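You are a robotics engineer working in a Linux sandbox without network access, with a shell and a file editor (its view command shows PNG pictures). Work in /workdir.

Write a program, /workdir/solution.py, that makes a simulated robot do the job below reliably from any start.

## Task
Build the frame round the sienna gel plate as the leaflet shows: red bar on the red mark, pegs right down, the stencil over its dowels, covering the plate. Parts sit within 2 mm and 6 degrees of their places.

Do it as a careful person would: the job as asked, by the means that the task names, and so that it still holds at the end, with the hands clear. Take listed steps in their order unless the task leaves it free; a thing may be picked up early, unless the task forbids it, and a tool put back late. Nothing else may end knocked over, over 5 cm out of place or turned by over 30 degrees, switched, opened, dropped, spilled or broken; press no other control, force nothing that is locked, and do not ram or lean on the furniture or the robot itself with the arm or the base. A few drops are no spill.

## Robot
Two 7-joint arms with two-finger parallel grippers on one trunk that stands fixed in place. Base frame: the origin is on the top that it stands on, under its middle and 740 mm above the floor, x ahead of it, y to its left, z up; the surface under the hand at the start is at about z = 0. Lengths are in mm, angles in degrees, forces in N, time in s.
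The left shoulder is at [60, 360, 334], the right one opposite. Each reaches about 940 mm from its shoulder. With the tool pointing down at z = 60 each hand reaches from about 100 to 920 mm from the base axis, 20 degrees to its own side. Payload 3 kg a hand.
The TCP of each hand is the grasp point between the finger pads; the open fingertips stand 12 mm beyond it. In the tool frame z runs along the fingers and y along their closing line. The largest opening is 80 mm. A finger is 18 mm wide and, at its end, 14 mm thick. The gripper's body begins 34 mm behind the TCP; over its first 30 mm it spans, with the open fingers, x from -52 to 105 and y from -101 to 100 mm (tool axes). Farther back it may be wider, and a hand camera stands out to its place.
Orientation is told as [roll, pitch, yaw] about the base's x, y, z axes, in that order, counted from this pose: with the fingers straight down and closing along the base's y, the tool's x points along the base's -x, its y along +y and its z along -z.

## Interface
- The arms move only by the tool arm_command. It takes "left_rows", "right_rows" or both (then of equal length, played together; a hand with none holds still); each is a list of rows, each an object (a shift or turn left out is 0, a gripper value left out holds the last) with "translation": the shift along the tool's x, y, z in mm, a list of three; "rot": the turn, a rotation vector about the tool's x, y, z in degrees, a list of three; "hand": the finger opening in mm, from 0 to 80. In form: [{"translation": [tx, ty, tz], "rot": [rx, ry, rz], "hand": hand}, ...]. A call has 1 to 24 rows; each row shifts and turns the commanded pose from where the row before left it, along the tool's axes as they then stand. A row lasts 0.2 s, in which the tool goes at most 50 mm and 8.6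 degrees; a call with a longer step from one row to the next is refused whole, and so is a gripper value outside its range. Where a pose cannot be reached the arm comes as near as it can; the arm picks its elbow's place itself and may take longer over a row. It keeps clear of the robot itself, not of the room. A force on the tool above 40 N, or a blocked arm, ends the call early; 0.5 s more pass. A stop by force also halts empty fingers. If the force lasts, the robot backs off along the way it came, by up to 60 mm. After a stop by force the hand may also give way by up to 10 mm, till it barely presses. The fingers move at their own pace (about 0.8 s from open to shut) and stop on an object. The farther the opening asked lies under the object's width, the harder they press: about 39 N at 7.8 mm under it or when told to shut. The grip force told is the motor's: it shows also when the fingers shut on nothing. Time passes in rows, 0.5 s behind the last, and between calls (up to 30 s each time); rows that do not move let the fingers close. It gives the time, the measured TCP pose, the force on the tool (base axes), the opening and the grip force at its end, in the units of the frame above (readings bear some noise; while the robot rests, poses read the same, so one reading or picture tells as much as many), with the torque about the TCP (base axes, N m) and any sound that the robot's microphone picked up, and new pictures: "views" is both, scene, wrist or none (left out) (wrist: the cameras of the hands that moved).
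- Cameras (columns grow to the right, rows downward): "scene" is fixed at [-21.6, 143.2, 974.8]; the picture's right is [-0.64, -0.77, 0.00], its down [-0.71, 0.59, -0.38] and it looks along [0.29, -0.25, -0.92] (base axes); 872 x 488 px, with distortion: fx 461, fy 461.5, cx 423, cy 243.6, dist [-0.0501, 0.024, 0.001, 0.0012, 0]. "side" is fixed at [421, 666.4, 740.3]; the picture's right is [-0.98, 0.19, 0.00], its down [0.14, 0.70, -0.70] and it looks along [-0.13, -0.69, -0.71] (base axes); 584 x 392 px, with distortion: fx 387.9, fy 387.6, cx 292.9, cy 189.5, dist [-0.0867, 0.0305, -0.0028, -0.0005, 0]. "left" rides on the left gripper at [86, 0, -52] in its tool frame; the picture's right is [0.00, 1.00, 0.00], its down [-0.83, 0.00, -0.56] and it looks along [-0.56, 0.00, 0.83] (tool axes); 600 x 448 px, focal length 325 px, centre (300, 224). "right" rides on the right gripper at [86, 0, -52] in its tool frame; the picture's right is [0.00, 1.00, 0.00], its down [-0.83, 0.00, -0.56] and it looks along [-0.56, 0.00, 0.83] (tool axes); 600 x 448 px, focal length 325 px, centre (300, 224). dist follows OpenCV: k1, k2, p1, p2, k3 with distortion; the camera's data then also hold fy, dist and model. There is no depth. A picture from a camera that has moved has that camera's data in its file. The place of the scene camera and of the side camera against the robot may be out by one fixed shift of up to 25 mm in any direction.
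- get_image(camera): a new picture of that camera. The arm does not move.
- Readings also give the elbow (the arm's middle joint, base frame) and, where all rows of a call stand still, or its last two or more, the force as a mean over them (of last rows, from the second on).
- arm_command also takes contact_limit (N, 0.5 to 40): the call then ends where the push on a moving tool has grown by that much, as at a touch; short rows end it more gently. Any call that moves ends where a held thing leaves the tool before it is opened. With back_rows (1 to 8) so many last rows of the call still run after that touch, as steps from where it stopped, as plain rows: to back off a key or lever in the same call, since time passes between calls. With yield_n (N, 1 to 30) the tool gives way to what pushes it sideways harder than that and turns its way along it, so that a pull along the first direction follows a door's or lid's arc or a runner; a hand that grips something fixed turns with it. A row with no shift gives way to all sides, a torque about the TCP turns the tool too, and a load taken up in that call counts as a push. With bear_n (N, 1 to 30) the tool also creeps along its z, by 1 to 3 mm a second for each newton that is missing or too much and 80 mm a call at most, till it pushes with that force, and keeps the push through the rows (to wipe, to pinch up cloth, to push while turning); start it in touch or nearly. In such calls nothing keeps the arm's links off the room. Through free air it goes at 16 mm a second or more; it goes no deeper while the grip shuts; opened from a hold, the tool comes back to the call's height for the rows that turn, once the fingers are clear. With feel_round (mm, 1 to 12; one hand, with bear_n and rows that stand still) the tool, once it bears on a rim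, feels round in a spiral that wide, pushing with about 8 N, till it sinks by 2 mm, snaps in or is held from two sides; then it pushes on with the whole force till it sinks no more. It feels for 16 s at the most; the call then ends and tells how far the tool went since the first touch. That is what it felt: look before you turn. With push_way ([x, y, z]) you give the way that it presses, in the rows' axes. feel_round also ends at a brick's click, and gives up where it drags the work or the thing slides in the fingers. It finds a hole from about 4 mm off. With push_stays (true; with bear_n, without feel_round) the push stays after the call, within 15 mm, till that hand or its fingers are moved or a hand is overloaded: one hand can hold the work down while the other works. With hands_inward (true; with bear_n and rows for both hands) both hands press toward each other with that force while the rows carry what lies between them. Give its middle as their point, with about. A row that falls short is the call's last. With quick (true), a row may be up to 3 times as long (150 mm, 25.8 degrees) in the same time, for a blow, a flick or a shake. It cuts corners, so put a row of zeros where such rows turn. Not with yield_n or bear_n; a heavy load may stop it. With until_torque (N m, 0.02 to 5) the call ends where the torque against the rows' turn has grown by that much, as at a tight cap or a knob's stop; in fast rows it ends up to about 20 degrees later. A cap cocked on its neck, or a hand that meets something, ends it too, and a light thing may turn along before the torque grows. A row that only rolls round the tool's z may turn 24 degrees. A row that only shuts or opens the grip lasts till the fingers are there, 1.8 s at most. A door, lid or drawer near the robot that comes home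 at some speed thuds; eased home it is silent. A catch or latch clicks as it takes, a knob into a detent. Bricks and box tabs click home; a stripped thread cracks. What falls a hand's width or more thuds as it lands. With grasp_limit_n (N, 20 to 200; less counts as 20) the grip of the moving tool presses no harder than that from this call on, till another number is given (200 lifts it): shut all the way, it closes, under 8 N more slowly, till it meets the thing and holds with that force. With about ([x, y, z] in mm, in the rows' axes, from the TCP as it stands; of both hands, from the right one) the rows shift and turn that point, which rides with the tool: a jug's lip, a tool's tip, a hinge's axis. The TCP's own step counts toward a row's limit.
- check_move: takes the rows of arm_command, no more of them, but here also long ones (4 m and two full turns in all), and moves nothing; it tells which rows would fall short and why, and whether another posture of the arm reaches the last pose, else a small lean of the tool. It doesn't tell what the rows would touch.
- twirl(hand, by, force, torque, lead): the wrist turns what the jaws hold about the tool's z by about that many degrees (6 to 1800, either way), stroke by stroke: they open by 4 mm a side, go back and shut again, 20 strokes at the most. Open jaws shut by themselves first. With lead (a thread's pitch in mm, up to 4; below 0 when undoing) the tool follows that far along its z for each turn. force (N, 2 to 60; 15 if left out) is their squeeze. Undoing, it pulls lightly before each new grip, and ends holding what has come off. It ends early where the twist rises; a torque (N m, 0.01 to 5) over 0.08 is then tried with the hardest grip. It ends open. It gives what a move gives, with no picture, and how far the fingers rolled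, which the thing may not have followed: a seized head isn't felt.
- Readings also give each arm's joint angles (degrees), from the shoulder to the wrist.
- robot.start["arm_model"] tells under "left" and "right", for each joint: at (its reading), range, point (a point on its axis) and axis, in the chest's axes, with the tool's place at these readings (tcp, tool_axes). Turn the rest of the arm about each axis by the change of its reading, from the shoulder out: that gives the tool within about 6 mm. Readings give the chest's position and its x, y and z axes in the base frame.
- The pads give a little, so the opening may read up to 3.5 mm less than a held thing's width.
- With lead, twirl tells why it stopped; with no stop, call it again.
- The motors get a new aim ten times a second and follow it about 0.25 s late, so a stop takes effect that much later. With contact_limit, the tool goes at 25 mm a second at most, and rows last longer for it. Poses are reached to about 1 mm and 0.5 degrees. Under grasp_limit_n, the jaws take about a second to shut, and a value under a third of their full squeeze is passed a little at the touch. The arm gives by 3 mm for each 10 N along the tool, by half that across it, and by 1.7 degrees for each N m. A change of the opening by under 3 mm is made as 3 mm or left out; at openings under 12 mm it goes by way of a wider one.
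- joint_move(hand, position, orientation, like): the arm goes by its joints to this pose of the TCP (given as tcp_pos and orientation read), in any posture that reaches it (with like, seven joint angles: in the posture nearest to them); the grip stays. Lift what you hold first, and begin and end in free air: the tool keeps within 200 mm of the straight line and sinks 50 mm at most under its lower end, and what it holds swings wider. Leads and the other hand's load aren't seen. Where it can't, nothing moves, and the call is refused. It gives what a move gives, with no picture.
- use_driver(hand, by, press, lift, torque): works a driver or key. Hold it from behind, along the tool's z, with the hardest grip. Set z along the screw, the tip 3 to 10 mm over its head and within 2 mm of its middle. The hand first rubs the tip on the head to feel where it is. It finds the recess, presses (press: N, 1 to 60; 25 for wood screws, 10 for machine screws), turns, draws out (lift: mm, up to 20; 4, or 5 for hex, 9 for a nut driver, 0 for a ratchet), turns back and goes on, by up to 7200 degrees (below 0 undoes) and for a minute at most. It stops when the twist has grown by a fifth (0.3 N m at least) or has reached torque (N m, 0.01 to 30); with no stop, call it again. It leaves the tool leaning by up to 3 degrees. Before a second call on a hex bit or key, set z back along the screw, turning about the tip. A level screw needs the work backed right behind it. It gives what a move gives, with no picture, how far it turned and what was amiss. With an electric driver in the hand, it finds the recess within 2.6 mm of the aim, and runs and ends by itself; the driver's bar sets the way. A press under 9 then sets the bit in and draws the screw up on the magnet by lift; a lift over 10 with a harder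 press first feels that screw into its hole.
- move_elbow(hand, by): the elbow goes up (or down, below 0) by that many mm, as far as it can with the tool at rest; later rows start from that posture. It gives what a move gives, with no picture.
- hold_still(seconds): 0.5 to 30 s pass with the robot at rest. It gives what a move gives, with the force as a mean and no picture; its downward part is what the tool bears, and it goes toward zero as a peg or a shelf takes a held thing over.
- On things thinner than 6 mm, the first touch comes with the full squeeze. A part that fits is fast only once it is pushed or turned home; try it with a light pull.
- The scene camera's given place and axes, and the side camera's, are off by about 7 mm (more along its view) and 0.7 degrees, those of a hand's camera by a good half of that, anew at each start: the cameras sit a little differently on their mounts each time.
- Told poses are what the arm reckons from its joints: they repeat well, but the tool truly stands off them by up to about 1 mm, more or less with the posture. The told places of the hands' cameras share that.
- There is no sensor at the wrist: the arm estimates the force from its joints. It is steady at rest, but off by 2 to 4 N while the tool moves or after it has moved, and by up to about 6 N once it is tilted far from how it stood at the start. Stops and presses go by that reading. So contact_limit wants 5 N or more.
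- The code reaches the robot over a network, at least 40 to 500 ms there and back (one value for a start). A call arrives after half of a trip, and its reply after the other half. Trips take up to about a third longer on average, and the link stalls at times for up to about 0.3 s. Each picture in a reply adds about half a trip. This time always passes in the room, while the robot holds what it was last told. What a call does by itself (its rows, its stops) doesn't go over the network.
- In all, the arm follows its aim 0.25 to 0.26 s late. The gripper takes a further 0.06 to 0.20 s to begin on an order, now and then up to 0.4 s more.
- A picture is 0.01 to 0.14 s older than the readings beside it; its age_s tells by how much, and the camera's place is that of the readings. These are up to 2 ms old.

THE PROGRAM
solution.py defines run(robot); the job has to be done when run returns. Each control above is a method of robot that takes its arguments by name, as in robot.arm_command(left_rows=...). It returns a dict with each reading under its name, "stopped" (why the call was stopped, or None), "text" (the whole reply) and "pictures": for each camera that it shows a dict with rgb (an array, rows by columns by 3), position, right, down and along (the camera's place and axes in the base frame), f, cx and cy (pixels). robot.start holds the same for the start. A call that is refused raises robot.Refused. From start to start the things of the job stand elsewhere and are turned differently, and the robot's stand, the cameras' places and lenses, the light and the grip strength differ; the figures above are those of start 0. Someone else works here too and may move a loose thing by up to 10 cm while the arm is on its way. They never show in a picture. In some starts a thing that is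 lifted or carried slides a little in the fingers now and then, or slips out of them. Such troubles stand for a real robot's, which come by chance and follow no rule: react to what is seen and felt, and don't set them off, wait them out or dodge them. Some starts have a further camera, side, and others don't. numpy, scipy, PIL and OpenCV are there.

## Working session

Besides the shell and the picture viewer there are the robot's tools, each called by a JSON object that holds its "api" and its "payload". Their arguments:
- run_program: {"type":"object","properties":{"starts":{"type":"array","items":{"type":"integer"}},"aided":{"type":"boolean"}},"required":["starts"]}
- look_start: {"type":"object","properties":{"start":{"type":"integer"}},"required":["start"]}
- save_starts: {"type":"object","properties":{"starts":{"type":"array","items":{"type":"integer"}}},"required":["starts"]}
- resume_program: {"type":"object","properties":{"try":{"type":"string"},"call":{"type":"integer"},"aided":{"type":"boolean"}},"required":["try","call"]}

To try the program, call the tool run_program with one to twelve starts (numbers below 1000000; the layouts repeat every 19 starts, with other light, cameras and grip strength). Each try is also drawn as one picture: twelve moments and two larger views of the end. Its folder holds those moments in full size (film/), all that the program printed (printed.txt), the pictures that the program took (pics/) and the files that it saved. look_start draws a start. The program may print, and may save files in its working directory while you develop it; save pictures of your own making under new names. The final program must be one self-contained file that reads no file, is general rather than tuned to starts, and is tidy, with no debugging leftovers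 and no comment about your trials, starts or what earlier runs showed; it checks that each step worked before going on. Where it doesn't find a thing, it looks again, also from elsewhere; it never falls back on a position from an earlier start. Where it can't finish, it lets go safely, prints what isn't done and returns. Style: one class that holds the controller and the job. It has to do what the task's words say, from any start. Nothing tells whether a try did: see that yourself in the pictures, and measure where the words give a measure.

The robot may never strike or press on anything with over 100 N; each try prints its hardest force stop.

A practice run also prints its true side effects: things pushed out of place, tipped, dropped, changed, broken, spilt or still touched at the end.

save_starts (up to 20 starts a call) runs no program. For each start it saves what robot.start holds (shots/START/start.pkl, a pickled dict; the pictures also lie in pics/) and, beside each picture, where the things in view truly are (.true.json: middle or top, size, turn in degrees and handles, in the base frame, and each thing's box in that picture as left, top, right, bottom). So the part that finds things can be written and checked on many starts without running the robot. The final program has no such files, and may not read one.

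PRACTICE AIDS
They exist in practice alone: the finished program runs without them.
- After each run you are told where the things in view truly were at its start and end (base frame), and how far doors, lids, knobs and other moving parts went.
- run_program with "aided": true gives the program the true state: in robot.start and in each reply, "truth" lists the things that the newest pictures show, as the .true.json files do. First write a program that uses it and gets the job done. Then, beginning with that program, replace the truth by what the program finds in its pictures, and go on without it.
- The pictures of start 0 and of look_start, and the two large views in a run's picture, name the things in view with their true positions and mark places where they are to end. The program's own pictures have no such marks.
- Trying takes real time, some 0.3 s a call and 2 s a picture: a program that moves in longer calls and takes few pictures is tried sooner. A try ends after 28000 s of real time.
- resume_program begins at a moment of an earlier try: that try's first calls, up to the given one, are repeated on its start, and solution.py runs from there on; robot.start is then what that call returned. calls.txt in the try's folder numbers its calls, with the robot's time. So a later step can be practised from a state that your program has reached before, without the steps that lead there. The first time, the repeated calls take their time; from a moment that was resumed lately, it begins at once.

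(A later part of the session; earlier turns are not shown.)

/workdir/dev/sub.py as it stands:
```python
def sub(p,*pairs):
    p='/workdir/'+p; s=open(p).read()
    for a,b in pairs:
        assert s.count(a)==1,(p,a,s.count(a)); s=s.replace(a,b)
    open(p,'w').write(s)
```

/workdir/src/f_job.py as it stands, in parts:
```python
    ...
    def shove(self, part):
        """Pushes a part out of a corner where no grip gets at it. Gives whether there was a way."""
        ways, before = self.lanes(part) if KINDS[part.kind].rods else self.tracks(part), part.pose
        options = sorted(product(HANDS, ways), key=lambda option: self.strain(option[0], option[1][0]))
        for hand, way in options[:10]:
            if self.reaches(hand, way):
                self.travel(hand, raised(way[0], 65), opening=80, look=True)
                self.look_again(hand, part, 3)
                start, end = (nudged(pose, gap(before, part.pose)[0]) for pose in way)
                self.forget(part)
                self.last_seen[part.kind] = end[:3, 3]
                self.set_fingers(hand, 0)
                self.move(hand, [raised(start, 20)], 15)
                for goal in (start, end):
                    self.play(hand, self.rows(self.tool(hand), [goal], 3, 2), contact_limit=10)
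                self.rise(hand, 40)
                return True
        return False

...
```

{"api": "run_program", "payload": {"starts": [114,115,117,120], "aided": true}}

```text
start 114: the program ran to its end; ended at 460 s after 179 calls; force stops 0; side effects: none; picture: runs/050_start114/film.png
truly, at the start (base frame, mm): dark side bar middle [385.0, 183.0, 22.0], turned -88.0 degrees; dark side bar middle [385.0, -167.0, 22.0], turned -92.0 degrees; pale front bar middle [385.0, -227.0, 20.0], turned 1.0 degrees; red back bar middle [385.0, -287.0, 20.0], turned -1.0 degrees; yellow peg middle [245.0, -167.0, 30.0], turned -90.0 degrees; yellow peg middle [245.0, -217.0, 30.0], turned -90.0 degrees; yellow peg middle [245.0, -267.0, 30.0], turned -90.0 degrees; yellow peg middle [245.0, -317.0, 30.0], turned -90.0 degrees; register dowel middle [232.0, 155.0, 30.0], turned 81.0 degrees; register dowel middle [245.0, 258.0, 30.0], turned -90.0 degrees; framed pebble stencil middle [351.0, 309.0, 19.0], turned -145.0 degrees; frame leaflet middle [620.0, 8.0, 133.0], turned -90.0 degrees; frame project board middle [355.0, 8.0, 16.0], turned -90.0 degrees; gel plate base middle [320.0, 8.0, 26.0], turned -90.0 degrees; teal t-shirt middle [329.0, -496.0, 32.0], its own corners (two of the hem, then the upper outer ends) [[242.0, -503.0, 2.0], [314.0, -491.0, 1.0], [374.0, -594.0, 1.0], [270.0, -420.0, 1.0]], the middle of its top edge [416.0, -519.0, 2.0], 21% lying open
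truly, at the end (base frame, mm): dark side bar middle [320.0, 99.0, 31.0], turned -90.0 degrees; dark side bar middle [320.0, -81.0, 31.0], turned -90.0 degrees; pale front bar middle [256.0, 9.0, 32.0], turned 90.0 degrees; red back bar middle [384.0, 9.0, 32.0], turned 90.0 degrees; yellow peg middle [245.0, -167.0, 30.0], turned -90.0 degrees; yellow peg middle [245.0, -217.0, 30.0], turned -90.0 degrees; yellow peg middle [245.0, -267.0, 30.0], turned -90.0 degrees; yellow peg middle [245.0, -317.0, 30.0], turned -90.0 degrees; register dowel middle [232.0, 155.0, 30.0], turned 81.0 degrees; register dowel middle [245.0, 258.0, 30.0], turned -90.0 degrees; framed pebble stencil middle [351.0, 309.0, 19.0], turned -145.0 degrees; gel plate base middle [320.0, 8.0, 26.0], turned -90.0 degrees; frame project board middle [355.0, 8.0, 16.0], turned -90.0 degrees; frame leaflet middle [620.0, 8.0, 133.0], turned -90.0 degrees; teal t-shirt middle [329.0, -496.0, 32.0], its own corners (two of the hem, then the upper outer ends) [[242.0, -503.0, 2.0], [314.0, -491.0, 1.0], [374.0, -594.0, 1.0], [270.0, -420.0, 1.0]], the middle of its top edge [416.0, -519.0, 2.0], 21% lying open
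cpu 40 s

start 115: the program ran to its end; ended at 359 s after 164 calls; force stops 0; side effects: none; picture: runs/050_start115/film.png
truly, at the start (base frame, mm): dark side bar middle [385.0, 83.0, 22.0], turned -88.0 degrees; dark side bar middle [385.0, -267.0, 22.0], turned -92.0 degrees; pale front bar middle [385.0, -327.0, 20.0], turned 1.0 degrees; red back bar middle [385.0, -387.0, 20.0], turned -1.0 degrees; yellow peg middle [245.0, -267.0, 30.0], turned -90.0 degrees; yellow peg middle [245.0, -317.0, 30.0], turned -90.0 degrees; yellow peg middle [245.0, -367.0, 30.0], turned -90.0 degrees; yellow peg middle [245.0, -417.0, 30.0], turned -90.0 degrees; register dowel middle [168.0, 52.0, 18.0], turned 78.0 degrees; register dowel middle [150.0, 188.0, 18.0], turned 4.0 degrees; framed pebble stencil middle [344.0, 220.0, 19.0], turned -35.0 degrees; frame leaflet middle [620.0, -92.0, 133.0], turned -90.0 degrees; frame project board middle [355.0, -92.0, 16.0], turned -90.0 degrees; gel plate base middle [320.0, -92.0, 26.0], turned -90.0 degrees; teal t-shirt middle [329.0, -596.0, 32.0], its own corners (two of the hem, then the upper outer ends) [[241.0, -604.0, 2.0], [314.0, -591.0, 1.0], [374.0, -694.0, 1.0], [270.0, -520.0, 1.0]], the middle of its top edge [416.0, -619.0, 2.0], 21% lying open
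truly, at the end (base frame, mm): dark side bar middle [320.0, -2.0, 31.0], turned -90.0 degrees; dark side bar middle [320.0, -182.0, 31.0], turned -90.0 degrees; pale front bar middle [255.0, -92.0, 32.0], turned 90.0 degrees; red back bar middle [384.0, -92.0, 32.0], turned 90.0 degrees; yellow peg middle [245.0, -267.0, 30.0], turned -90.0 degrees; yellow peg middle [245.0, -317.0, 30.0], turned -90.0 degrees; yellow peg middle [245.0, -367.0, 30.0], turned -90.0 degrees; yellow peg middle [245.0, -417.0, 30.0], turned -90.0 degrees; register dowel middle [168.0, 52.0, 18.0], turned 78.0 degrees; register dowel middle [150.0, 188.0, 18.0], turned 4.0 degrees; framed pebble stencil middle [344.0, 221.0, 19.0], turned -35.0 degrees; gel plate base middle [320.0, -92.0, 26.0], turned -90.0 degrees; frame project board middle [355.0, -92.0, 16.0], turned -90.0 degrees; frame leaflet middle [620.0, -92.0, 133.0], turned -90.0 degrees; teal t-shirt middle [329.0, -596.0, 32.0], its own corners (two of the hem, then the upper outer ends) [[241.0, -604.0, 2.0], [314.0, -591.0, 1.0], [374.0, -694.0, 1.0], [270.0, -520.0, 1.0]], the middle of its top edge [416.0, -619.0, 2.0], 21% lying open
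cpu 41 s

start 117: the program ran to its end; ended at 381 s after 163 calls; force stops 0; side effects: none; picture: runs/050_start117/film.png
truly, at the start (base frame, mm): dark side bar middle [385.0, 183.0, 22.0], turned -88.0 degrees; dark side bar middle [385.0, -167.0, 22.0], turned -92.0 degrees; pale front bar middle [385.0, -227.0, 20.0], turned 1.0 degrees; red back bar middle [385.0, -287.0, 20.0], turned -1.0 degrees; yellow peg middle [245.0, -167.0, 30.0], turned -90.0 degrees; yellow peg middle [245.0, -217.0, 30.0], turned -90.0 degrees; yellow peg middle [245.0, -267.0, 30.0], turned -90.0 degrees; yellow peg middle [245.0, -317.0, 30.0], turned -90.0 degrees; register dowel middle [206.0, 153.0, 30.0], turned 176.0 degrees; register dowel middle [219.0, 264.0, 30.0], turned -11.0 degrees; framed pebble stencil middle [422.0, 298.0, 19.0], turned -49.0 degrees; frame leaflet middle [620.0, 8.0, 133.0], turned -90.0 degrees; frame project board middle [355.0, 8.0, 16.0], turned -90.0 degrees; gel plate base middle [320.0, 8.0, 26.0], turned -90.0 degrees; teal t-shirt middle [329.0, -496.0, 32.0], its own corners (two of the hem, then the upper outer ends) [[241.0, -504.0, 2.0], [314.0, -491.0, 1.0], [374.0, -594.0, 1.0], [270.0, -420.0, 1.0]], the middle of its top edge [416.0, -519.0, 2.0], 21% lying open; spotted cloth middle [332.0, 521.0, 15.0], its own corners [[468.0, 591.0, 1.0], [253.0, 601.0, 1.0], [205.0, 443.0, 1.0], [448.0, 453.0, 2.0]], 38% lying open
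truly, at the end (base frame, mm): dark side bar middle [319.0, 98.0, 31.0], turned -90.0 degrees; dark side bar middle [319.0, -82.0, 31.0], turned -90.0 degrees; pale front bar middle [256.0, 9.0, 32.0], turned 90.0 degrees; red back bar middle [383.0, 9.0, 32.0], turned 90.0 degrees; yellow peg middle [245.0, -167.0, 30.0], turned -90.0 degrees; yellow peg middle [245.0, -217.0, 30.0], turned -90.0 degrees; yellow peg middle [245.0, -267.0, 30.0], turned -90.0 degrees; yellow peg middle [245.0, -317.0, 30.0], turned -90.0 degrees; register dowel middle [206.0, 153.0, 30.0], turned 176.0 degrees; register dowel middle [219.0, 264.0, 30.0], turned -11.0 degrees; framed pebble stencil middle [422.0, 298.0, 19.0], turned -49.0 degrees; gel plate base middle [320.0, 8.0, 26.0], turned -90.0 degrees; frame project board middle [355.0, 8.0, 16.0], turned -90.0 degrees; frame leaflet middle [620.0, 8.0, 133.0], turned -90.0 degrees; teal t-shirt middle [329.0, -496.0, 32.0], its own corners (two of the hem, then the upper outer ends) [[241.0, -504.0, 2.0], [314.0, -491.0, 1.0], [374.0, -594.0, 1.0], [270.0, -420.0, 1.0]], the middle of its top edge [416.0, -519.0, 2.0], 21% lying open
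cpu 38 s

start 120: the program ran to its end; ended at 366 s after 163 calls; force stops 0; side effects: none; picture: runs/050_start120/film.png
truly, at the start (base frame, mm): dark side bar middle [383.0, 203.0, 22.0], turned 91.0 degrees; dark side bar middle [385.0, -167.0, 22.0], turned -92.0 degrees; pale front bar middle [385.0, -227.0, 20.0], turned 1.0 degrees; red back bar middle [385.0, -287.0, 20.0], turned -1.0 degrees; yellow peg middle [245.0, -167.0, 30.0], turned -90.0 degrees; yellow peg middle [245.0, -217.0, 30.0], turned -90.0 degrees; yellow peg middle [245.0, -267.0, 30.0], turned -90.0 degrees; yellow peg middle [245.0, -317.0, 30.0], turned -90.0 degrees; register dowel middle [263.0, 212.0, 30.0], turned 85.0 degrees; register dowel middle [245.0, 258.0, 30.0], turned -90.0 degrees; framed pebble stencil middle [397.0, 323.0, 19.0], turned 148.0 degrees; frame leaflet middle [620.0, 8.0, 133.0], turned -90.0 degrees; teal t-shirt middle [329.0, -496.0, 32.0], its own corners (two of the hem, then the upper outer ends) [[241.0, -504.0, 2.0], [314.0, -491.0, 1.0], [374.0, -594.0, 1.0], [270.0, -420.0, 1.0]], the middle of its top edge [416.0, -519.0, 2.0], 21% lying open
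truly, at the end (base frame, mm): dark side bar middle [320.0, 98.0, 31.0], turned 90.0 degrees; dark side bar middle [320.0, -82.0, 31.0], turned -90.0 degrees; pale front bar middle [256.0, 8.0, 32.0], turned 90.0 degrees; red back bar middle [384.0, 8.0, 32.0], turned 90.0 degrees; yellow peg middle [245.0, -167.0, 30.0], turned -90.0 degrees; yellow peg middle [245.0, -217.0, 30.0], turned -90.0 degrees; yellow peg middle [245.0, -267.0, 30.0], turned -90.0 degrees; yellow peg middle [245.0, -317.0, 30.0], turned -90.0 degrees; register dowel middle [263.0, 212.0, 30.0], turned 85.0 degrees; register dowel middle [245.0, 258.0, 30.0], turned -90.0 degrees; framed pebble stencil middle [397.0, 323.0, 19.0], turned 148.0 degrees; gel plate base middle [320.0, 8.0, 26.0], turned -90.0 degrees; frame project board middle [355.0, 8.0, 16.0], turned -90.0 degrees; frame leaflet middle [620.0, 8.0, 133.0], turned -90.0 degrees; teal t-shirt middle [329.0, -496.0, 32.0], its own corners (two of the hem, then the upper outer ends) [[241.0, -504.0, 2.0], [314.0, -491.0, 1.0], [374.0, -594.0, 1.0], [270.0, -420.0, 1.0]], the middle of its top edge [416.0, -519.0, 2.0], 21% lying open
cpu 36 s
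```

```bash
cd /workdir; for d in runs/050_*; do echo == $d; sed -e 's/ peg0[^ ]*//g; s/ dowe0[^ ]*//g; s/ sten0[^ ]*//g' $d/trace.txt | grep "note_parts\|shove\|##\|!!" | cut -c1-170; done
```

```text
== runs/050_start114
  15   33s note_parts: side0.70(385,-167,22) red 0.75(385,-287,21) pale0.52(385,-227,21)
  20   48s note_parts: side0.76(385,183,22) side0.70(385,-167,22) red 0.75(385,-287,21) pale0.52(385,-227,21)
  39   95s note_parts: red 0.75(385,-287,21) pale0.52(385,-227,21) side0.76(385,183,22) side0.65(386,-256,22)
  39   95s plan: side bar (385.6 -256.0 22.3|z -0.00 0.00 1.00|x1) -> none !!
  39   95s plan: side bar (385.6 -256.0 22.3|z -0.00 0.00 1.00|x1) -> none !!
  39   95s shove: side bar -> False (385.6 -256.0 22.3|z -0.00 0.00 1.00|x1)  ERR[-0.4 0.0 0.3] t0/0 !!
## [stop] 48 stopped in row 6 (left hand): the force on the tool changed by as much as was asked; the commanded pose now li
  49  120s shove: red bar -> True (384.7 -287.0 20.2|z 0.00 0.00 1.00|x179)  ERR[-0.3 5.0 0.2] t0/0 !! !!
  54  132s note_parts: pale0.52(385,-227,21) side0.76(385,183,22) side0.65(386,-256,22) red 0.79(385,-292,21)
  54  132s plan: side bar (385.6 -256.0 22.3|z -0.00 0.00 1.00|x1) -> none !!
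  54  132s plan: side bar (385.6 -256.0 22.3|z -0.00 0.00 1.00|x1) -> none !!
  54  132s shove: side bar -> False (385.6 -256.0 22.3|z -0.00 0.00 1.00|x1)  ERR[-0.4 0.0 0.3] t0/0 !!
  62  155s shove: pale bar -> True (385.4 -226.8 20.2|z 0.00 -0.00 1.00|x1)  ERR[1.4 -25.8 0.2] t0/0 !! !!
  65  162s note_parts: side0.76(385,183,22) side0.65(386,-256,22) red 0.79(385,-292,21) pale0.71(384,-201,21)
  65  162s plan: side bar (385.6 -256.0 22.3|z -0.00 0.00 1.00|x1) -> none !!
  65  162s plan: side bar (385.6 -256.0 22.3|z -0.00 0.00 1.00|x1) -> none !!
  65  162s shove: side bar -> False (385.6 -256.0 22.3|z -0.00 0.00 1.00|x1)  ERR[-0.4 0.0 0.3] t0/0 !!
## [stop] 75 stopped in row 7 (left hand): the force on the tool changed by as much as was asked; the commanded pose now li
  76  196s shove: red bar -> True (384.8 -292.6 20.3|z 0.00 -0.00 1.00|x178)  ERR[-0.2 9.4 0.3] t0/0 !! !!
  81  207s note_parts: side0.76(385,183,22) side0.65(386,-256,22) pale0.71(384,-201,21) red 0.77(385,-302,21)
## cpu 40 s
== runs/050_start115
  17   32s note_parts: side0.78(386,-267,22) red 0.79(386,-387,20) pale0.58(385,-327,20)
  22   46s note_parts: side0.80(385,82,22) side0.78(386,-267,22) red 0.79(386,-387,20) pale0.58(385,-327,20)
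  41   86s note_parts: red 0.79(386,-387,20) pale0.58(385,-327,20) side0.80(385,82,22) side0.76(386,-357,21)
  41   86s plan: side bar (385.7 -356.8 21.5|z -0.00 -0.00 1.00|x1) -> none !!
  41   86s plan: side bar (385.7 -356.8 21.5|z -0.00 -0.00 1.00|x1) -> none !!
  41   86s shove: side bar -> False (385.7 -356.8 21.5|z -0.00 -0.00 1.00|x1)  ERR[0.7 0.2 -0.5] t0/0 !!
  51  108s shove: red bar -> True (384.5 -387.0 19.8|z 0.00 0.00 1.00|x179)  ERR[-0.5 23.0 -0.2] t0/0 !! !!
  56  118s note_parts: pale0.58(385,-327,20) side0.80(385,82,22) side0.76(386,-357,21) red 0.86(386,-410,20)
  56  118s plan: side bar (385.7 -356.8 21.5|z -0.00 -0.00 1.00|x1) -> none !!
  56  118s plan: side bar (385.7 -356.8 21.5|z -0.00 -0.00 1.00|x1) -> none !!
  56  118s shove: side bar -> False (385.7 -356.8 21.5|z -0.00 -0.00 1.00|x1)  ERR[0.7 0.2 -0.5] t0/0 !!
  64  135s shove: pale bar -> True (385.5 -326.5 20.1|z 0.00 -0.00 1.00|x1)  ERR[0.5 -25.5 0.1] t0/0 !! !!
  67  141s note_parts: side0.80(385,82,22) side0.76(386,-357,21) red 0.86(386,-410,20) pale0.73(386,-301,20)
 151  330s fit_load: pale bar held (-0.3 0.1 13.7|z -0.00 0.00 -1.00|x0) w18.8 ERR[0.4 2.1 0.5] t1/0 !!
## cpu 41 s
== runs/050_start117
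  15   32s note_parts: side0.76(385,-167,22) red 0.77(385,-287,21) pale0.54(385,-227,21)
  20   46s note_parts: side0.80(385,183,22) side0.76(385,-167,22) red 0.77(385,-287,21) pale0.54(385,-227,21)
  39   90s note_parts: red 0.77(385,-287,21) pale0.54(385,-227,21) side0.80(385,183,22) side0.68(386,-257,22)
  39   90s plan: side bar (385.7 -256.8 22.3|z -0.00 -0.00 1.00|x1) -> none !!
  39   90s plan: side bar (385.7 -256.8 22.3|z -0.00 -0.00 1.00|x1) -> none !!
  39   90s shove: side bar -> False (385.7 -256.8 22.3|z -0.00 -0.00 1.00|x1)  ERR[-0.3 0.2 0.3] t0/0 !!
  49  112s shove: red bar -> True (384.8 -287.1 20.4|z 0.00 0.00 1.00|x179)  ERR[-0.2 14.9 0.4] t0/0 !! !!
  54  122s note_parts: pale0.54(385,-227,21) side0.80(385,183,22) side0.68(386,-257,22) red 0.78(385,-302,21)
  54  122s plan: side bar (385.7 -256.8 22.3|z -0.00 -0.00 1.00|x1) -> none !!
  54  122s plan: side bar (385.7 -256.8 22.3|z -0.00 -0.00 1.00|x1) -> none !!
  54  122s shove: side bar -> False (385.7 -256.8 22.3|z -0.00 -0.00 1.00|x1)  ERR[-0.3 0.2 0.3] t0/0 !!
  62  141s shove: pale bar -> True (385.4 -227.4 20.4|z 0.00 -0.00 1.00|x1)  ERR[2.4 -25.4 0.4] t0/0 !! !!
  65  148s note_parts: side0.80(385,183,22) side0.68(386,-257,22) red 0.78(385,-302,21) pale0.73(384,-202,21)
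## cpu 38 s
== runs/050_start120
  15   30s note_parts: side0.74(385,-168,22) red 0.77(385,-287,21) pale0.54(385,-228,21)
  20   43s note_parts: side0.74(385,-168,22) side0.72(383,203,22) red 0.77(385,-287,21) pale0.54(385,-228,21)
  39   84s note_parts: red 0.77(385,-287,21) pale0.54(385,-228,21) side0.72(383,203,22) side0.68(385,-257,22)
  39   84s plan: side bar (385.2 -257.3 22.2|z -0.00 0.00 1.00|x1) -> none !!
  39   84s plan: side bar (385.2 -257.3 22.2|z -0.00 0.00 1.00|x1) -> none !!
  39   84s shove: side bar -> False (385.2 -257.3 22.2|z -0.00 0.00 1.00|x1)  ERR[0.2 -0.3 0.2] t0/0 !!
## [stop] 48 stopped in row 10 (left hand): the force on the tool changed by as much as was asked; the commanded pose now l
  49  107s shove: red bar -> True (385.0 -286.6 20.1|z 0.00 -0.00 1.00|x179)  ERR[0.0 10.4 0.1] t0/0 !! !!
  54  116s note_parts: pale0.54(385,-228,21) side0.72(383,203,22) side0.68(385,-257,22) red 0.78(386,-297,21)
  54  116s plan: side bar (385.2 -257.3 22.2|z -0.00 0.00 1.00|x1) -> none !!
  54  116s plan: side bar (385.2 -257.3 22.2|z -0.00 0.00 1.00|x1) -> none !!
  54  116s shove: side bar -> False (385.2 -257.3 22.2|z -0.00 0.00 1.00|x1)  ERR[0.2 -0.3 0.2] t0/0 !!
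## [stop] 61 stopped in row 10 (right hand): the force on the tool changed by as much as was asked; the commanded pose now 
  62  135s shove: pale bar -> True (385.0 -227.5 20.4|z -0.00 -0.00 1.00|x1)  ERR[3.0 -24.5 0.4] t0/0 !! !!
  65  141s note_parts: side0.72(383,203,22) side0.68(385,-257,22) red 0.78(386,-297,21) pale0.77(382,-203,21)
  68  155s plan: side bar (385.2 -257.3 22.2|z -0.00 0.00 1.00|x1) -> left cost 5.4 open 26 grip (370.2 -257.6 39.1|z 0.34 0.01 -0.94|x1) put (305.3 -82.3 47.9|z 0.34 -0.
 150  337s fit_load: pale bar held (0.1 0.1 13.8|z 0.01 0.00 -1.00|x0) w19.0 ERR[0.3 2.3 0.4] t0/0 !!
## cpu 36 s
```

```bash
cd /workdir; python - <<'EOF'
import sys; sys.path.insert(0,'dev')
from sub import sub
sub('src/f_job.py',('''[goal], 3, 2), contact_limit=10)''','''[goal], 3, 2), contact_limit=14)'''))
EOF
python dev/build.py final; cp solution.py dev/final_051.py; python dev/build.py dev dev/trace.py dev/drops.py
```

```text
1486 lines
1577 lines
```

{"api": "run_program", "payload": {"starts": [124,127,128,131], "aided": true}}

```text
start 124: the program ran to its end; ended at 2201 s after 1022 calls; force stops 0; side effects: none; picture: runs/051_start124/film.png
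truly, at the start (base frame, mm): dark side bar middle [367.0, 210.0, 22.0], turned 93.0 degrees; dark side bar middle [385.0, -167.0, 22.0], turned -92.0 degrees; pale front bar middle [385.0, -227.0, 20.0], turned 1.0 degrees; red back bar middle [419.0, -301.0, 20.0], turned -171.0 degrees; yellow peg middle [245.0, -167.0, 30.0], turned -90.0 degrees; yellow peg middle [245.0, -217.0, 30.0], turned -90.0 degrees; yellow peg middle [245.0, -267.0, 30.0], turned -90.0 degrees; yellow peg middle [245.0, -317.0, 30.0], turned -90.0 degrees; register dowel middle [171.0, 174.0, 18.0], turned 99.0 degrees; register dowel middle [167.0, 273.0, 18.0], turned 1.0 degrees; framed pebble stencil middle [408.0, 346.0, 27.0], turned -11.0 degrees; frame leaflet middle [620.0, 8.0, 133.0], turned -90.0 degrees; spotted cloth middle [332.0, 521.0, 15.0], its own corners [[468.0, 591.0, 1.0], [253.0, 601.0, 1.0], [205.0, 443.0, 1.0], [448.0, 453.0, 2.0]], 38% lying open; gel plate base middle [320.0, 8.0, 26.0], turned -90.0 degrees; frame project board middle [355.0, 8.0, 16.0], turned -90.0 degrees
truly, at the end (base frame, mm): dark side bar middle [320.0, -82.0, 31.0], turned 90.0 degrees; dark side bar middle [320.0, 98.0, 31.0], turned 90.0 degrees; pale front bar middle [256.0, 9.0, 32.0], turned 90.0 degrees; red back bar middle [384.0, 8.0, 32.0], turned -90.0 degrees; yellow peg middle [384.0, 98.0, 34.0], turned -90.0 degrees; yellow peg middle [256.0, -82.0, 34.0], turned -92.0 degrees; yellow peg middle [202.0, -34.0, 15.0], turned -98.0 degrees; yellow peg middle [256.0, 98.0, 34.0], turned -151.0 degrees; register dowel middle [171.0, 174.0, 18.0], turned 99.0 degrees; register dowel middle [167.0, 273.0, 18.0], turned 1.0 degrees; framed pebble stencil middle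 [408.0, 347.0, 27.0], turned -11.0 degrees; teal t-shirt middle [329.0, -496.0, 32.0], its own corners (two of the hem, then the upper outer ends) [[241.0, -504.0, 2.0], [314.0, -491.0, 1.0], [374.0, -594.0, 1.0], [270.0, -420.0, 1.0]], the middle of its top edge [416.0, -519.0, 2.0], 21% lying open; spotted cloth middle [332.0, 521.0, 15.0], its own corners [[468.0, 591.0, 1.0], [253.0, 601.0, 1.0], [205.0, 443.0, 1.0], [448.0, 453.0, 2.0]], 38% lying open
Fitting a side bar: dropped on purpose
Fitting a side bar: dropped on purpose
Fitting a red bar: dropped on purpose
Fitting a pale bar: dropped on purpose
Fitting a peg: dropped on purpose
Fitting a peg: dropped on purpose
Fitting a peg: dropped on purpose
Fitting a peg: the peg is not where it was seen
Fitting a peg: the peg is not where it was seen
Fitting a peg: the peg is not where it was seen
Fitting a peg: the peg is not where it was seen
Fitting a peg: the peg is not where it was seen
Fitting a peg: no peg is found
Fitting a peg: the peg is not where it was seen
Fitting a peg: the peg is not where it was seen
Fitting a peg: the peg is not where it was seen
Fitting a peg: the peg is not where it was seen
Fitting a peg: the peg is not where it was seen
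Fitting a peg: no peg is found
Fitting a peg: the peg is not where it was seen
Not done: peg, dowel, dowel, stencil.
cpu 151 s

start 127: the program ran to its end; ended at 1774 s after 946 calls; force stops 0; side effects: none; picture: runs/051_start127/film.png
truly, at the start (base frame, mm): dark side bar middle [385.0, 183.0, 22.0], turned -88.0 degrees; dark side bar middle [385.0, -167.0, 22.0], turned -92.0 degrees; pale front bar middle [385.0, -227.0, 20.0], turned 1.0 degrees; red back bar middle [385.0, -287.0, 20.0], turned -1.0 degrees; yellow peg middle [245.0, -167.0, 30.0], turned -90.0 degrees; yellow peg middle [245.0, -217.0, 30.0], turned -90.0 degrees; yellow peg middle [245.0, -267.0, 30.0], turned -90.0 degrees; yellow peg middle [245.0, -317.0, 30.0], turned -90.0 degrees; register dowel middle [148.0, 141.0, 18.0], turned -40.0 degrees; register dowel middle [198.0, 258.0, 18.0], turned -14.0 degrees; framed pebble stencil middle [415.0, 303.0, 19.0], turned -140.0 degrees; frame leaflet middle [620.0, 8.0, 133.0], turned -90.0 degrees; gel plate base middle [320.0, 8.0, 26.0], turned -90.0 degrees; frame project board middle [355.0, 8.0, 16.0], turned -90.0 degrees; spotted cloth middle [332.0, 521.0, 15.0], its own corners [[468.0, 591.0, 1.0], [253.0, 601.0, 1.0], [205.0, 443.0, 1.0], [448.0, 453.0, 2.0]], 38% lying open
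truly, at the end (base frame, mm): dark side bar middle [321.0, 98.0, 31.0], turned -90.0 degrees; dark side bar middle [321.0, -83.0, 31.0], turned -90.0 degrees; pale front bar middle [257.0, 8.0, 32.0], turned 90.0 degrees; red back bar middle [385.0, 8.0, 32.0], turned 90.0 degrees; yellow peg middle [385.0, -82.0, 34.0], turned 81.0 degrees; yellow peg middle [385.0, 98.0, 34.0], turned -90.0 degrees; yellow peg middle [257.0, 97.0, 34.0], turned -89.0 degrees; yellow peg middle [257.0, -82.0, 34.0], turned -90.0 degrees; register dowel middle [385.0, -32.0, 42.0], turned -39.0 degrees; register dowel middle [385.0, 48.0, 42.0], turned -14.0 degrees; framed pebble stencil middle [338.0, 7.0, 47.0], turned -90.0 degrees; teal t-shirt middle [329.0, -496.0, 32.0], its own corners (two of the hem, then the upper outer ends) [[241.0, -504.0, 2.0], [314.0, -491.0, 1.0], [374.0, -594.0, 1.0], [270.0, -420.0, 1.0]], the middle of its top edge [416.0, -519.0, 2.0], 21% lying open; spotted cloth middle [332.0, 521.0, 15.0], its own corners [[468.0, 591.0, 1.0], [253.0, 601.0, 1.0], [205.0, 443.0, 1.0], [448.0, 453.0, 2.0]], 38% lying open
Fitting a side bar: the side bar is not where it was seen
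Fitting a side bar: dropped on purpose
Fitting a side bar: dropped on purpose
Fitting a red bar: dropped on purpose
Fitting a pale bar: dropped on purpose
Fitting a peg: dropped on purpose
Fitting a peg: dropped on purpose
Fitting a peg: the peg is not where it was seen
Fitting a peg: the peg is not where it was seen
Fitting a peg: the peg is not where it was seen
Fitting a peg: the peg rests otherwise than it seemed
Fitting a peg: dropped on purpose
Fitting a peg: the peg is not where it was seen
Fitting a peg: the peg is not where it was seen
Fitting a peg: dropped on purpose
Fitting a peg: the peg is not seen in the fingers
Fitting a dowel: dropped on purpose
Fitting a dowel: dropped on purpose
Fitting a stencil: dropped on purpose
The frame is built.
cpu 131 s

start 128: the program ran to its end; ended at 3066 s after 1480 calls; force stops 0; side effects: none; picture: runs/051_start128/film.png
truly, at the start (base frame, mm): dark side bar middle [420.0, 118.0, 22.0], turned -96.0 degrees; dark side bar middle [385.0, -267.0, 22.0], turned -92.0 degrees; pale front bar middle [385.0, -327.0, 20.0], turned 1.0 degrees; red back bar middle [414.0, -418.0, 20.0], turned 161.0 degrees; yellow peg middle [245.0, -267.0, 30.0], turned -90.0 degrees; yellow peg middle [245.0, -317.0, 30.0], turned -90.0 degrees; yellow peg middle [245.0, -367.0, 30.0], turned -90.0 degrees; yellow peg middle [245.0, -417.0, 30.0], turned -90.0 degrees; register dowel middle [245.0, 98.0, 30.0], turned -90.0 degrees; register dowel middle [279.0, 202.0, 30.0], turned -7.0 degrees; framed pebble stencil middle [486.0, 219.0, 19.0], turned 94.0 degrees; frame leaflet middle [620.0, -92.0, 133.0], turned -90.0 degrees; gel plate base middle [320.0, -92.0, 26.0], turned -90.0 degrees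; frame project board middle [355.0, -92.0, 16.0], turned -90.0 degrees; teal t-shirt middle [329.0, -596.0, 32.0], its own corners (two of the hem, then the upper outer ends) [[242.0, -603.0, 2.0], [314.0, -591.0, 1.0], [374.0, -694.0, 1.0], [270.0, -520.0, 1.0]], the middle of its top edge [416.0, -619.0, 2.0], 21% lying open
truly, at the end (base frame, mm): dark side bar middle [320.0, -1.0, 31.0], turned -90.0 degrees; dark side bar middle [320.0, -181.0, 31.0], turned -90.0 degrees; pale front bar middle [256.0, -91.0, 32.0], turned 90.0 degrees; red back bar middle [384.0, -91.0, 32.0], turned -90.0 degrees; yellow peg middle [256.0, -1.0, 34.0], turned 26.0 degrees; yellow peg middle [384.0, -1.0, 34.0], turned -90.0 degrees; yellow peg middle [254.0, -225.0, 26.0], turned -102.0 degrees; yellow peg middle [256.0, -182.0, 34.0], turned -90.0 degrees; register dowel middle [245.0, 98.0, 30.0], turned -90.0 degrees; register dowel middle [279.0, 202.0, 30.0], turned -7.0 degrees; framed pebble stencil middle [486.0, 219.0, 19.0], turned 94.0 degrees; teal t-shirt middle [329.0, -596.0, 32.0], its own corners (two of the hem, then the upper outer ends) [[242.0, -603.0, 2.0], [314.0, -591.0, 1.0], [374.0, -694.0, 1.0], [270.0, -520.0, 1.0]], the middle of its top edge [416.0, -619.0, 2.0], 21% lying open; spotted cloth middle [332.0, 421.0, 15.0], its own corners [[468.0, 491.0, 1.0], [253.0, 501.0, 1.0], [205.0, 343.0, 1.0], [448.0, 353.0, 2.0]], 38% lying open
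Fitting a side bar: dropped on purpose
Fitting a side bar: the side bar is not where it was seen
Fitting a side bar: dropped on purpose
Fitting a red bar: dropped on purpose
Fitting a pale bar: dropped on purpose
Fitting a pale bar: the pale bar is not between the shut fingers
Fitting a pale bar: the pale bar rests otherwise than it seemed
Fitting a pale bar: the pale bar rests otherwise than it seemed
Fitting a pale bar: the pale bar rests otherwise than it seemed
Fitting a pale bar: the pale bar rests otherwise than it seemed
Fitting a pale bar: the pale bar is not where it was seen
Fitting a pale bar: the pale bar is not where it was seen
Fitting a pale bar: the pale bar is not where it was seen
Fitting a pale bar: the pale bar is not between the shut fingers
Fitting a pale bar: no hand can take the pale bar
Fitting a peg: dropped on purpose
Fitting a peg: dropped on purpose
Fitting a peg: the peg is not where it was seen
Fitting a peg: the peg is not where it was seen
Fitting a peg: the peg rests otherwise than it seemed
Fitting a peg: the peg is not where it was seen
Fitting a peg: dropped on purpose
Fitting a peg: the peg is not where it was seen
Fitting a peg: the peg is not where it was seen
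Fitting a peg: the peg is not where it was seen
Fitting a peg: no hand can take the peg
Fitting a peg: no peg is found
Fitting a peg: the peg is not where it was seen
Fitting a peg: the peg is not where it was seen
Fitting a peg: the peg is not where it was seen
Fitting a peg: no peg is found
Fitting a peg: the peg is not where it was seen
Fitting a peg: the peg is not where it was seen
Fitting a peg: the peg is not where it was seen
Fitting a peg: no peg is found
Fitting a peg: the peg is not where it was seen
Fitting a peg: the peg is not where it was seen
Not done: peg, dowel, dowel, stencil.
cpu 655 s

start 131: the program ran to its end; ended at 1569 s after 774 calls; force stops 0; side effects: none; picture: runs/051_start131/film.png
truly, at the start (base frame, mm): dark side bar middle [385.0, 83.0, 22.0], turned -88.0 degrees; dark side bar middle [385.0, -267.0, 22.0], turned -92.0 degrees; pale front bar middle [385.0, -327.0, 20.0], turned 1.0 degrees; red back bar middle [421.0, -392.0, 20.0], turned -12.0 degrees; yellow peg middle [245.0, -267.0, 30.0], turned -90.0 degrees; yellow peg middle [245.0, -317.0, 30.0], turned -90.0 degrees; yellow peg middle [245.0, -367.0, 30.0], turned -90.0 degrees; yellow peg middle [245.0, -417.0, 30.0], turned -90.0 degrees; register dowel middle [150.0, 58.0, 18.0], turned 111.0 degrees; register dowel middle [187.0, 163.0, 18.0], turned 167.0 degrees; framed pebble stencil middle [426.0, 232.0, 19.0], turned 65.0 degrees; frame leaflet middle [620.0, -92.0, 133.0], turned -90.0 degrees; frame project board middle [355.0, -92.0, 16.0], turned -90.0 degrees; gel plate base middle [320.0, -92.0, 26.0], turned -90.0 degrees; teal t-shirt middle [329.0, -596.0, 32.0], its own corners (two of the hem, then the upper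 outer ends) [[241.0, -604.0, 2.0], [314.0, -591.0, 1.0], [374.0, -694.0, 1.0], [270.0, -520.0, 1.0]], the middle of its top edge [416.0, -619.0, 2.0], 21% lying open
truly, at the end (base frame, mm): dark side bar middle [320.0, -3.0, 31.0], turned 90.0 degrees; dark side bar middle [320.0, -183.0, 31.0], turned -90.0 degrees; pale front bar middle [255.0, -93.0, 32.0], turned 90.0 degrees; red back bar middle [384.0, -92.0, 32.0], turned -90.0 degrees; yellow peg middle [383.0, -3.0, 34.0], turned -92.0 degrees; yellow peg middle [255.0, -183.0, 34.0], turned -94.0 degrees; yellow peg middle [255.0, -3.0, 34.0], turned -96.0 degrees; yellow peg middle [384.0, -182.0, 34.0], turned -90.0 degrees; register dowel middle [384.0, -132.0, 42.0], turned 111.0 degrees; register dowel middle [384.0, -53.0, 42.0], turned 168.0 degrees; framed pebble stencil middle [336.0, -92.0, 47.0], turned -90.0 degrees; teal t-shirt middle [329.0, -596.0, 32.0], its own corners (two of the hem, then the upper outer ends) [[241.0, -604.0, 2.0], [314.0, -591.0, 1.0], [374.0, -694.0, 1.0], [270.0, -520.0, 1.0]], the middle of its top edge [416.0, -619.0, 2.0], 21% lying open; spotted cloth middle [332.0, 421.0, 15.0], its own corners [[468.0, 491.0, 1.0], [253.0, 501.0, 1.0], [205.0, 343.0, 1.0], [448.0, 353.0, 2.0]], 38% lying open
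Fitting a side bar: dropped on purpose
Fitting a side bar: dropped on purpose
Fitting a red bar: dropped on purpose
Fitting a pale bar: dropped on purpose
Fitting a peg: dropped on purpose
Fitting a peg: dropped on purpose
Fitting a peg: dropped on purpose
Fitting a peg: dropped on purpose
Fitting a dowel: dropped on purpose
Fitting a dowel: dropped on purpose
Fitting a stencil: dropped on purpose
The frame is built.
cpu 104 s
```

```bash
cd /workdir; for s in 124 128; do echo == $s; awk '/DROP peg/{n++} n>=3' runs/051_start$s/trace.txt | sed -e 's/ dowe0[^ ]*//g; s/ sten0[^ ]*//g' | grep -v "recover: done" | cut -c1-150 | uniq -f2 | head -24; done
```

```text
== 124
## DROP peg [219.4 -36.8 112.1] [([256.0, -82.0, 34.0], 1), ([202.0, -34.0, 15.0], 118)]
## Fitting a peg: dropped on purpose
 388  902s note_parts: peg0.65(246,-316,30) peg0.35(195,-33,18)
 389  902s plan: peg (194.8 -33.3 17.5|z -0.00 0.00 1.00|x-0) -> right cost 0.9 open 34 grip (194.8 -33.3 37.8|z 0.00 0.00 -1.00|x-45) put (256.5 97.3
## Fitting a peg: the peg is not where it was seen
 393  914s recover: hover q0.27 (197.5 -37.1 17.5|z -0.00 -0.00 1.00|x-0) ERR[-4.5 -3.1 2.5] t0/62 !!
 396  921s note_parts: peg0.65(246,-316,30)
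 401  933s note_parts: peg0.65(246,-316,30) peg0.26(201,-34,19)
 402  933s plan: peg (245.8 -315.9 30.5|z -0.00 -0.00 1.00|x-0) -> left cost 2.2 open 34 grip (245.8 -315.9 52.7|z -0.18 -0.18 -0.97|x45) put (256.5 9
 404  941s look_again: peg (245.1 -317.8 30.5|z -0.00 -0.00 1.00|x-0) q0.69 ERR[0.1 -0.8 0.5] t0/0
 407  947s look_again: peg (245.0 -317.9 30.5|z -0.00 0.00 1.00|x-0) q0.59 ERR[-0.0 -0.9 0.5] t0/0
 408  950s grasp: left w14.4 f44 held (5.9 0.0 21.9|z -0.27 -0.00 -0.96|x46)
 409  951s ways_round: [205.6 97.4]
 413  961s fit_load: peg held (6.0 0.0 21.8|z -0.27 0.00 -0.96|x-16) w14.4 ERR[1.4 -1.2 0.9] t0/1
 432  994s push_down: short -0.3 off [0.2 0.1 0.0]
 438 1010s fit: track_base base q0.82 [-1.8 1.2 -0.4 0.0 0.2 -0.2]
 438 1010s measure: peg err mean [-0.3 0.4 -0.5] max 0.6 base [319.3 7.6 24.7] ERR[-0.5 0.3 -0.4] t1/0
 438 1010s plan: peg (201.3 -34.4 18.9|z -0.98 0.15 0.14|x171) -> none !!
 439 1010s plan: peg (201.3 -34.4 18.9|z -0.98 0.15 0.14|x171) -> left cost 1.3 open 34 grip (201.3 -34.4 28.3|z -0.21 0.03 -0.98|x-9) put (344.4 -190
## Fitting a peg: the peg is not where it was seen
 444 1025s recover: hover q0.26 (205.7 -36.4 18.7|z -0.98 0.13 0.14|x171) ERR[3.7 -2.4 3.7] t82/62 !!
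 449 1038s note_parts:
 475 1089s note_parts: peg0.28(214,-68,43)
 478 1093s plan: peg (213.8 -68.0 42.5|z -0.00 0.00 1.00|x-0) -> left cost 0.2 open 34 grip (213.8 -68.0 62.8|z 0.00 0.00 -1.00|x45) put (382.9 -82.7 
== 128
## DROP peg [411.4 56.7 150.5] [([414.0, 34.0, 28.0], 63), ([384.0, -3.0, 34.0], 0)]
## Fitting a peg: dropped on purpose
 696 1714s note_parts: peg0.40(414,27,41)
 739 1785s plan: peg (414.1 27.0 41.5|z -0.00 -0.00 1.00|x0) -> left cost 0.1 open 34 grip (414.1 27.0 61.8|z 0.00 0.00 -1.00|x90) put (255.9 -2.3 53.
 741 1793s look_again: peg (416.4 31.0 41.5|z 0.00 0.00 1.00|x-0) q0.38 ERR[2.4 -3.0 13.5] t0/63 !!
## Fitting a peg: the peg is not where it was seen
 746 1801s recover: hover q0.23 (416.1 33.4 41.5|z -0.00 0.00 1.00|x0) ERR[2.1 -0.6 13.5] t0/63 !!
 749 1807s note_parts: peg0.31(414,24,41)
 757 1823s note_parts: peg0.39(404,8,58)
 792 1882s plan: peg (404.1 8.5 57.5|z 0.00 -0.00 1.00|x-0) -> left cost 0.1 open 34 grip (404.1 8.5 77.8|z 0.00 0.00 -1.00|x75) put (255.9 -2.3 53.5|
## Fitting a peg: the peg is not where it was seen
 796 1892s recover: hover q0.27 (404.4 10.0 57.5|z 0.00 -0.00 1.00|x-0) ERR[20.4 13.0 23.5] t0/0 !!
 799 1898s note_parts: peg0.25(413,22,41)
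 802 1903s note_parts: peg0.29(414,33,28)
 807 1913s note_parts: peg0.29(414,33,28) peg0.26(404,8,57)
 808 1913s plan: peg (404.4 8.1 57.5|z 0.00 -0.00 1.00|x-0) -> right cost 0.1 open 34 grip (404.4 8.1 77.8|z 0.00 0.00 -1.00|x-75) put (255.9 -2.3 53.
## Fitting a peg: the peg is not where it was seen
 812 1924s recover: hover q0.34 (416.0 20.8 41.5|z -0.00 -0.00 -1.00|x0) ERR[2.0 -13.2 13.5] t0/63 !!
 817 1933s note_parts: peg0.29(414,33,28)
 820 1938s note_parts: peg0.29(414,34,31)
 833 1962s note_parts: peg0.31(414,35,29)
 860 2003s plan: peg (413.8 35.0 28.7|z 0.16 -0.98 0.14|x-81) -> left cost 0.1 open 34 grip (412.1 45.9 36.5|z 0.00 0.00 -1.00|x99) put (435.0 13.5 12
 862 2009s look_again: peg (413.8 35.0 28.8|z 0.13 -0.98 0.14|x-81) q0.51 ERR[-0.2 1.0 0.8] t82/63 !!
 865 2014s look_again: peg (413.8 35.8 29.0|z 0.11 -0.98 0.14|x-81) q0.43 ERR[-0.2 1.8 1.0] t82/63 !!
```

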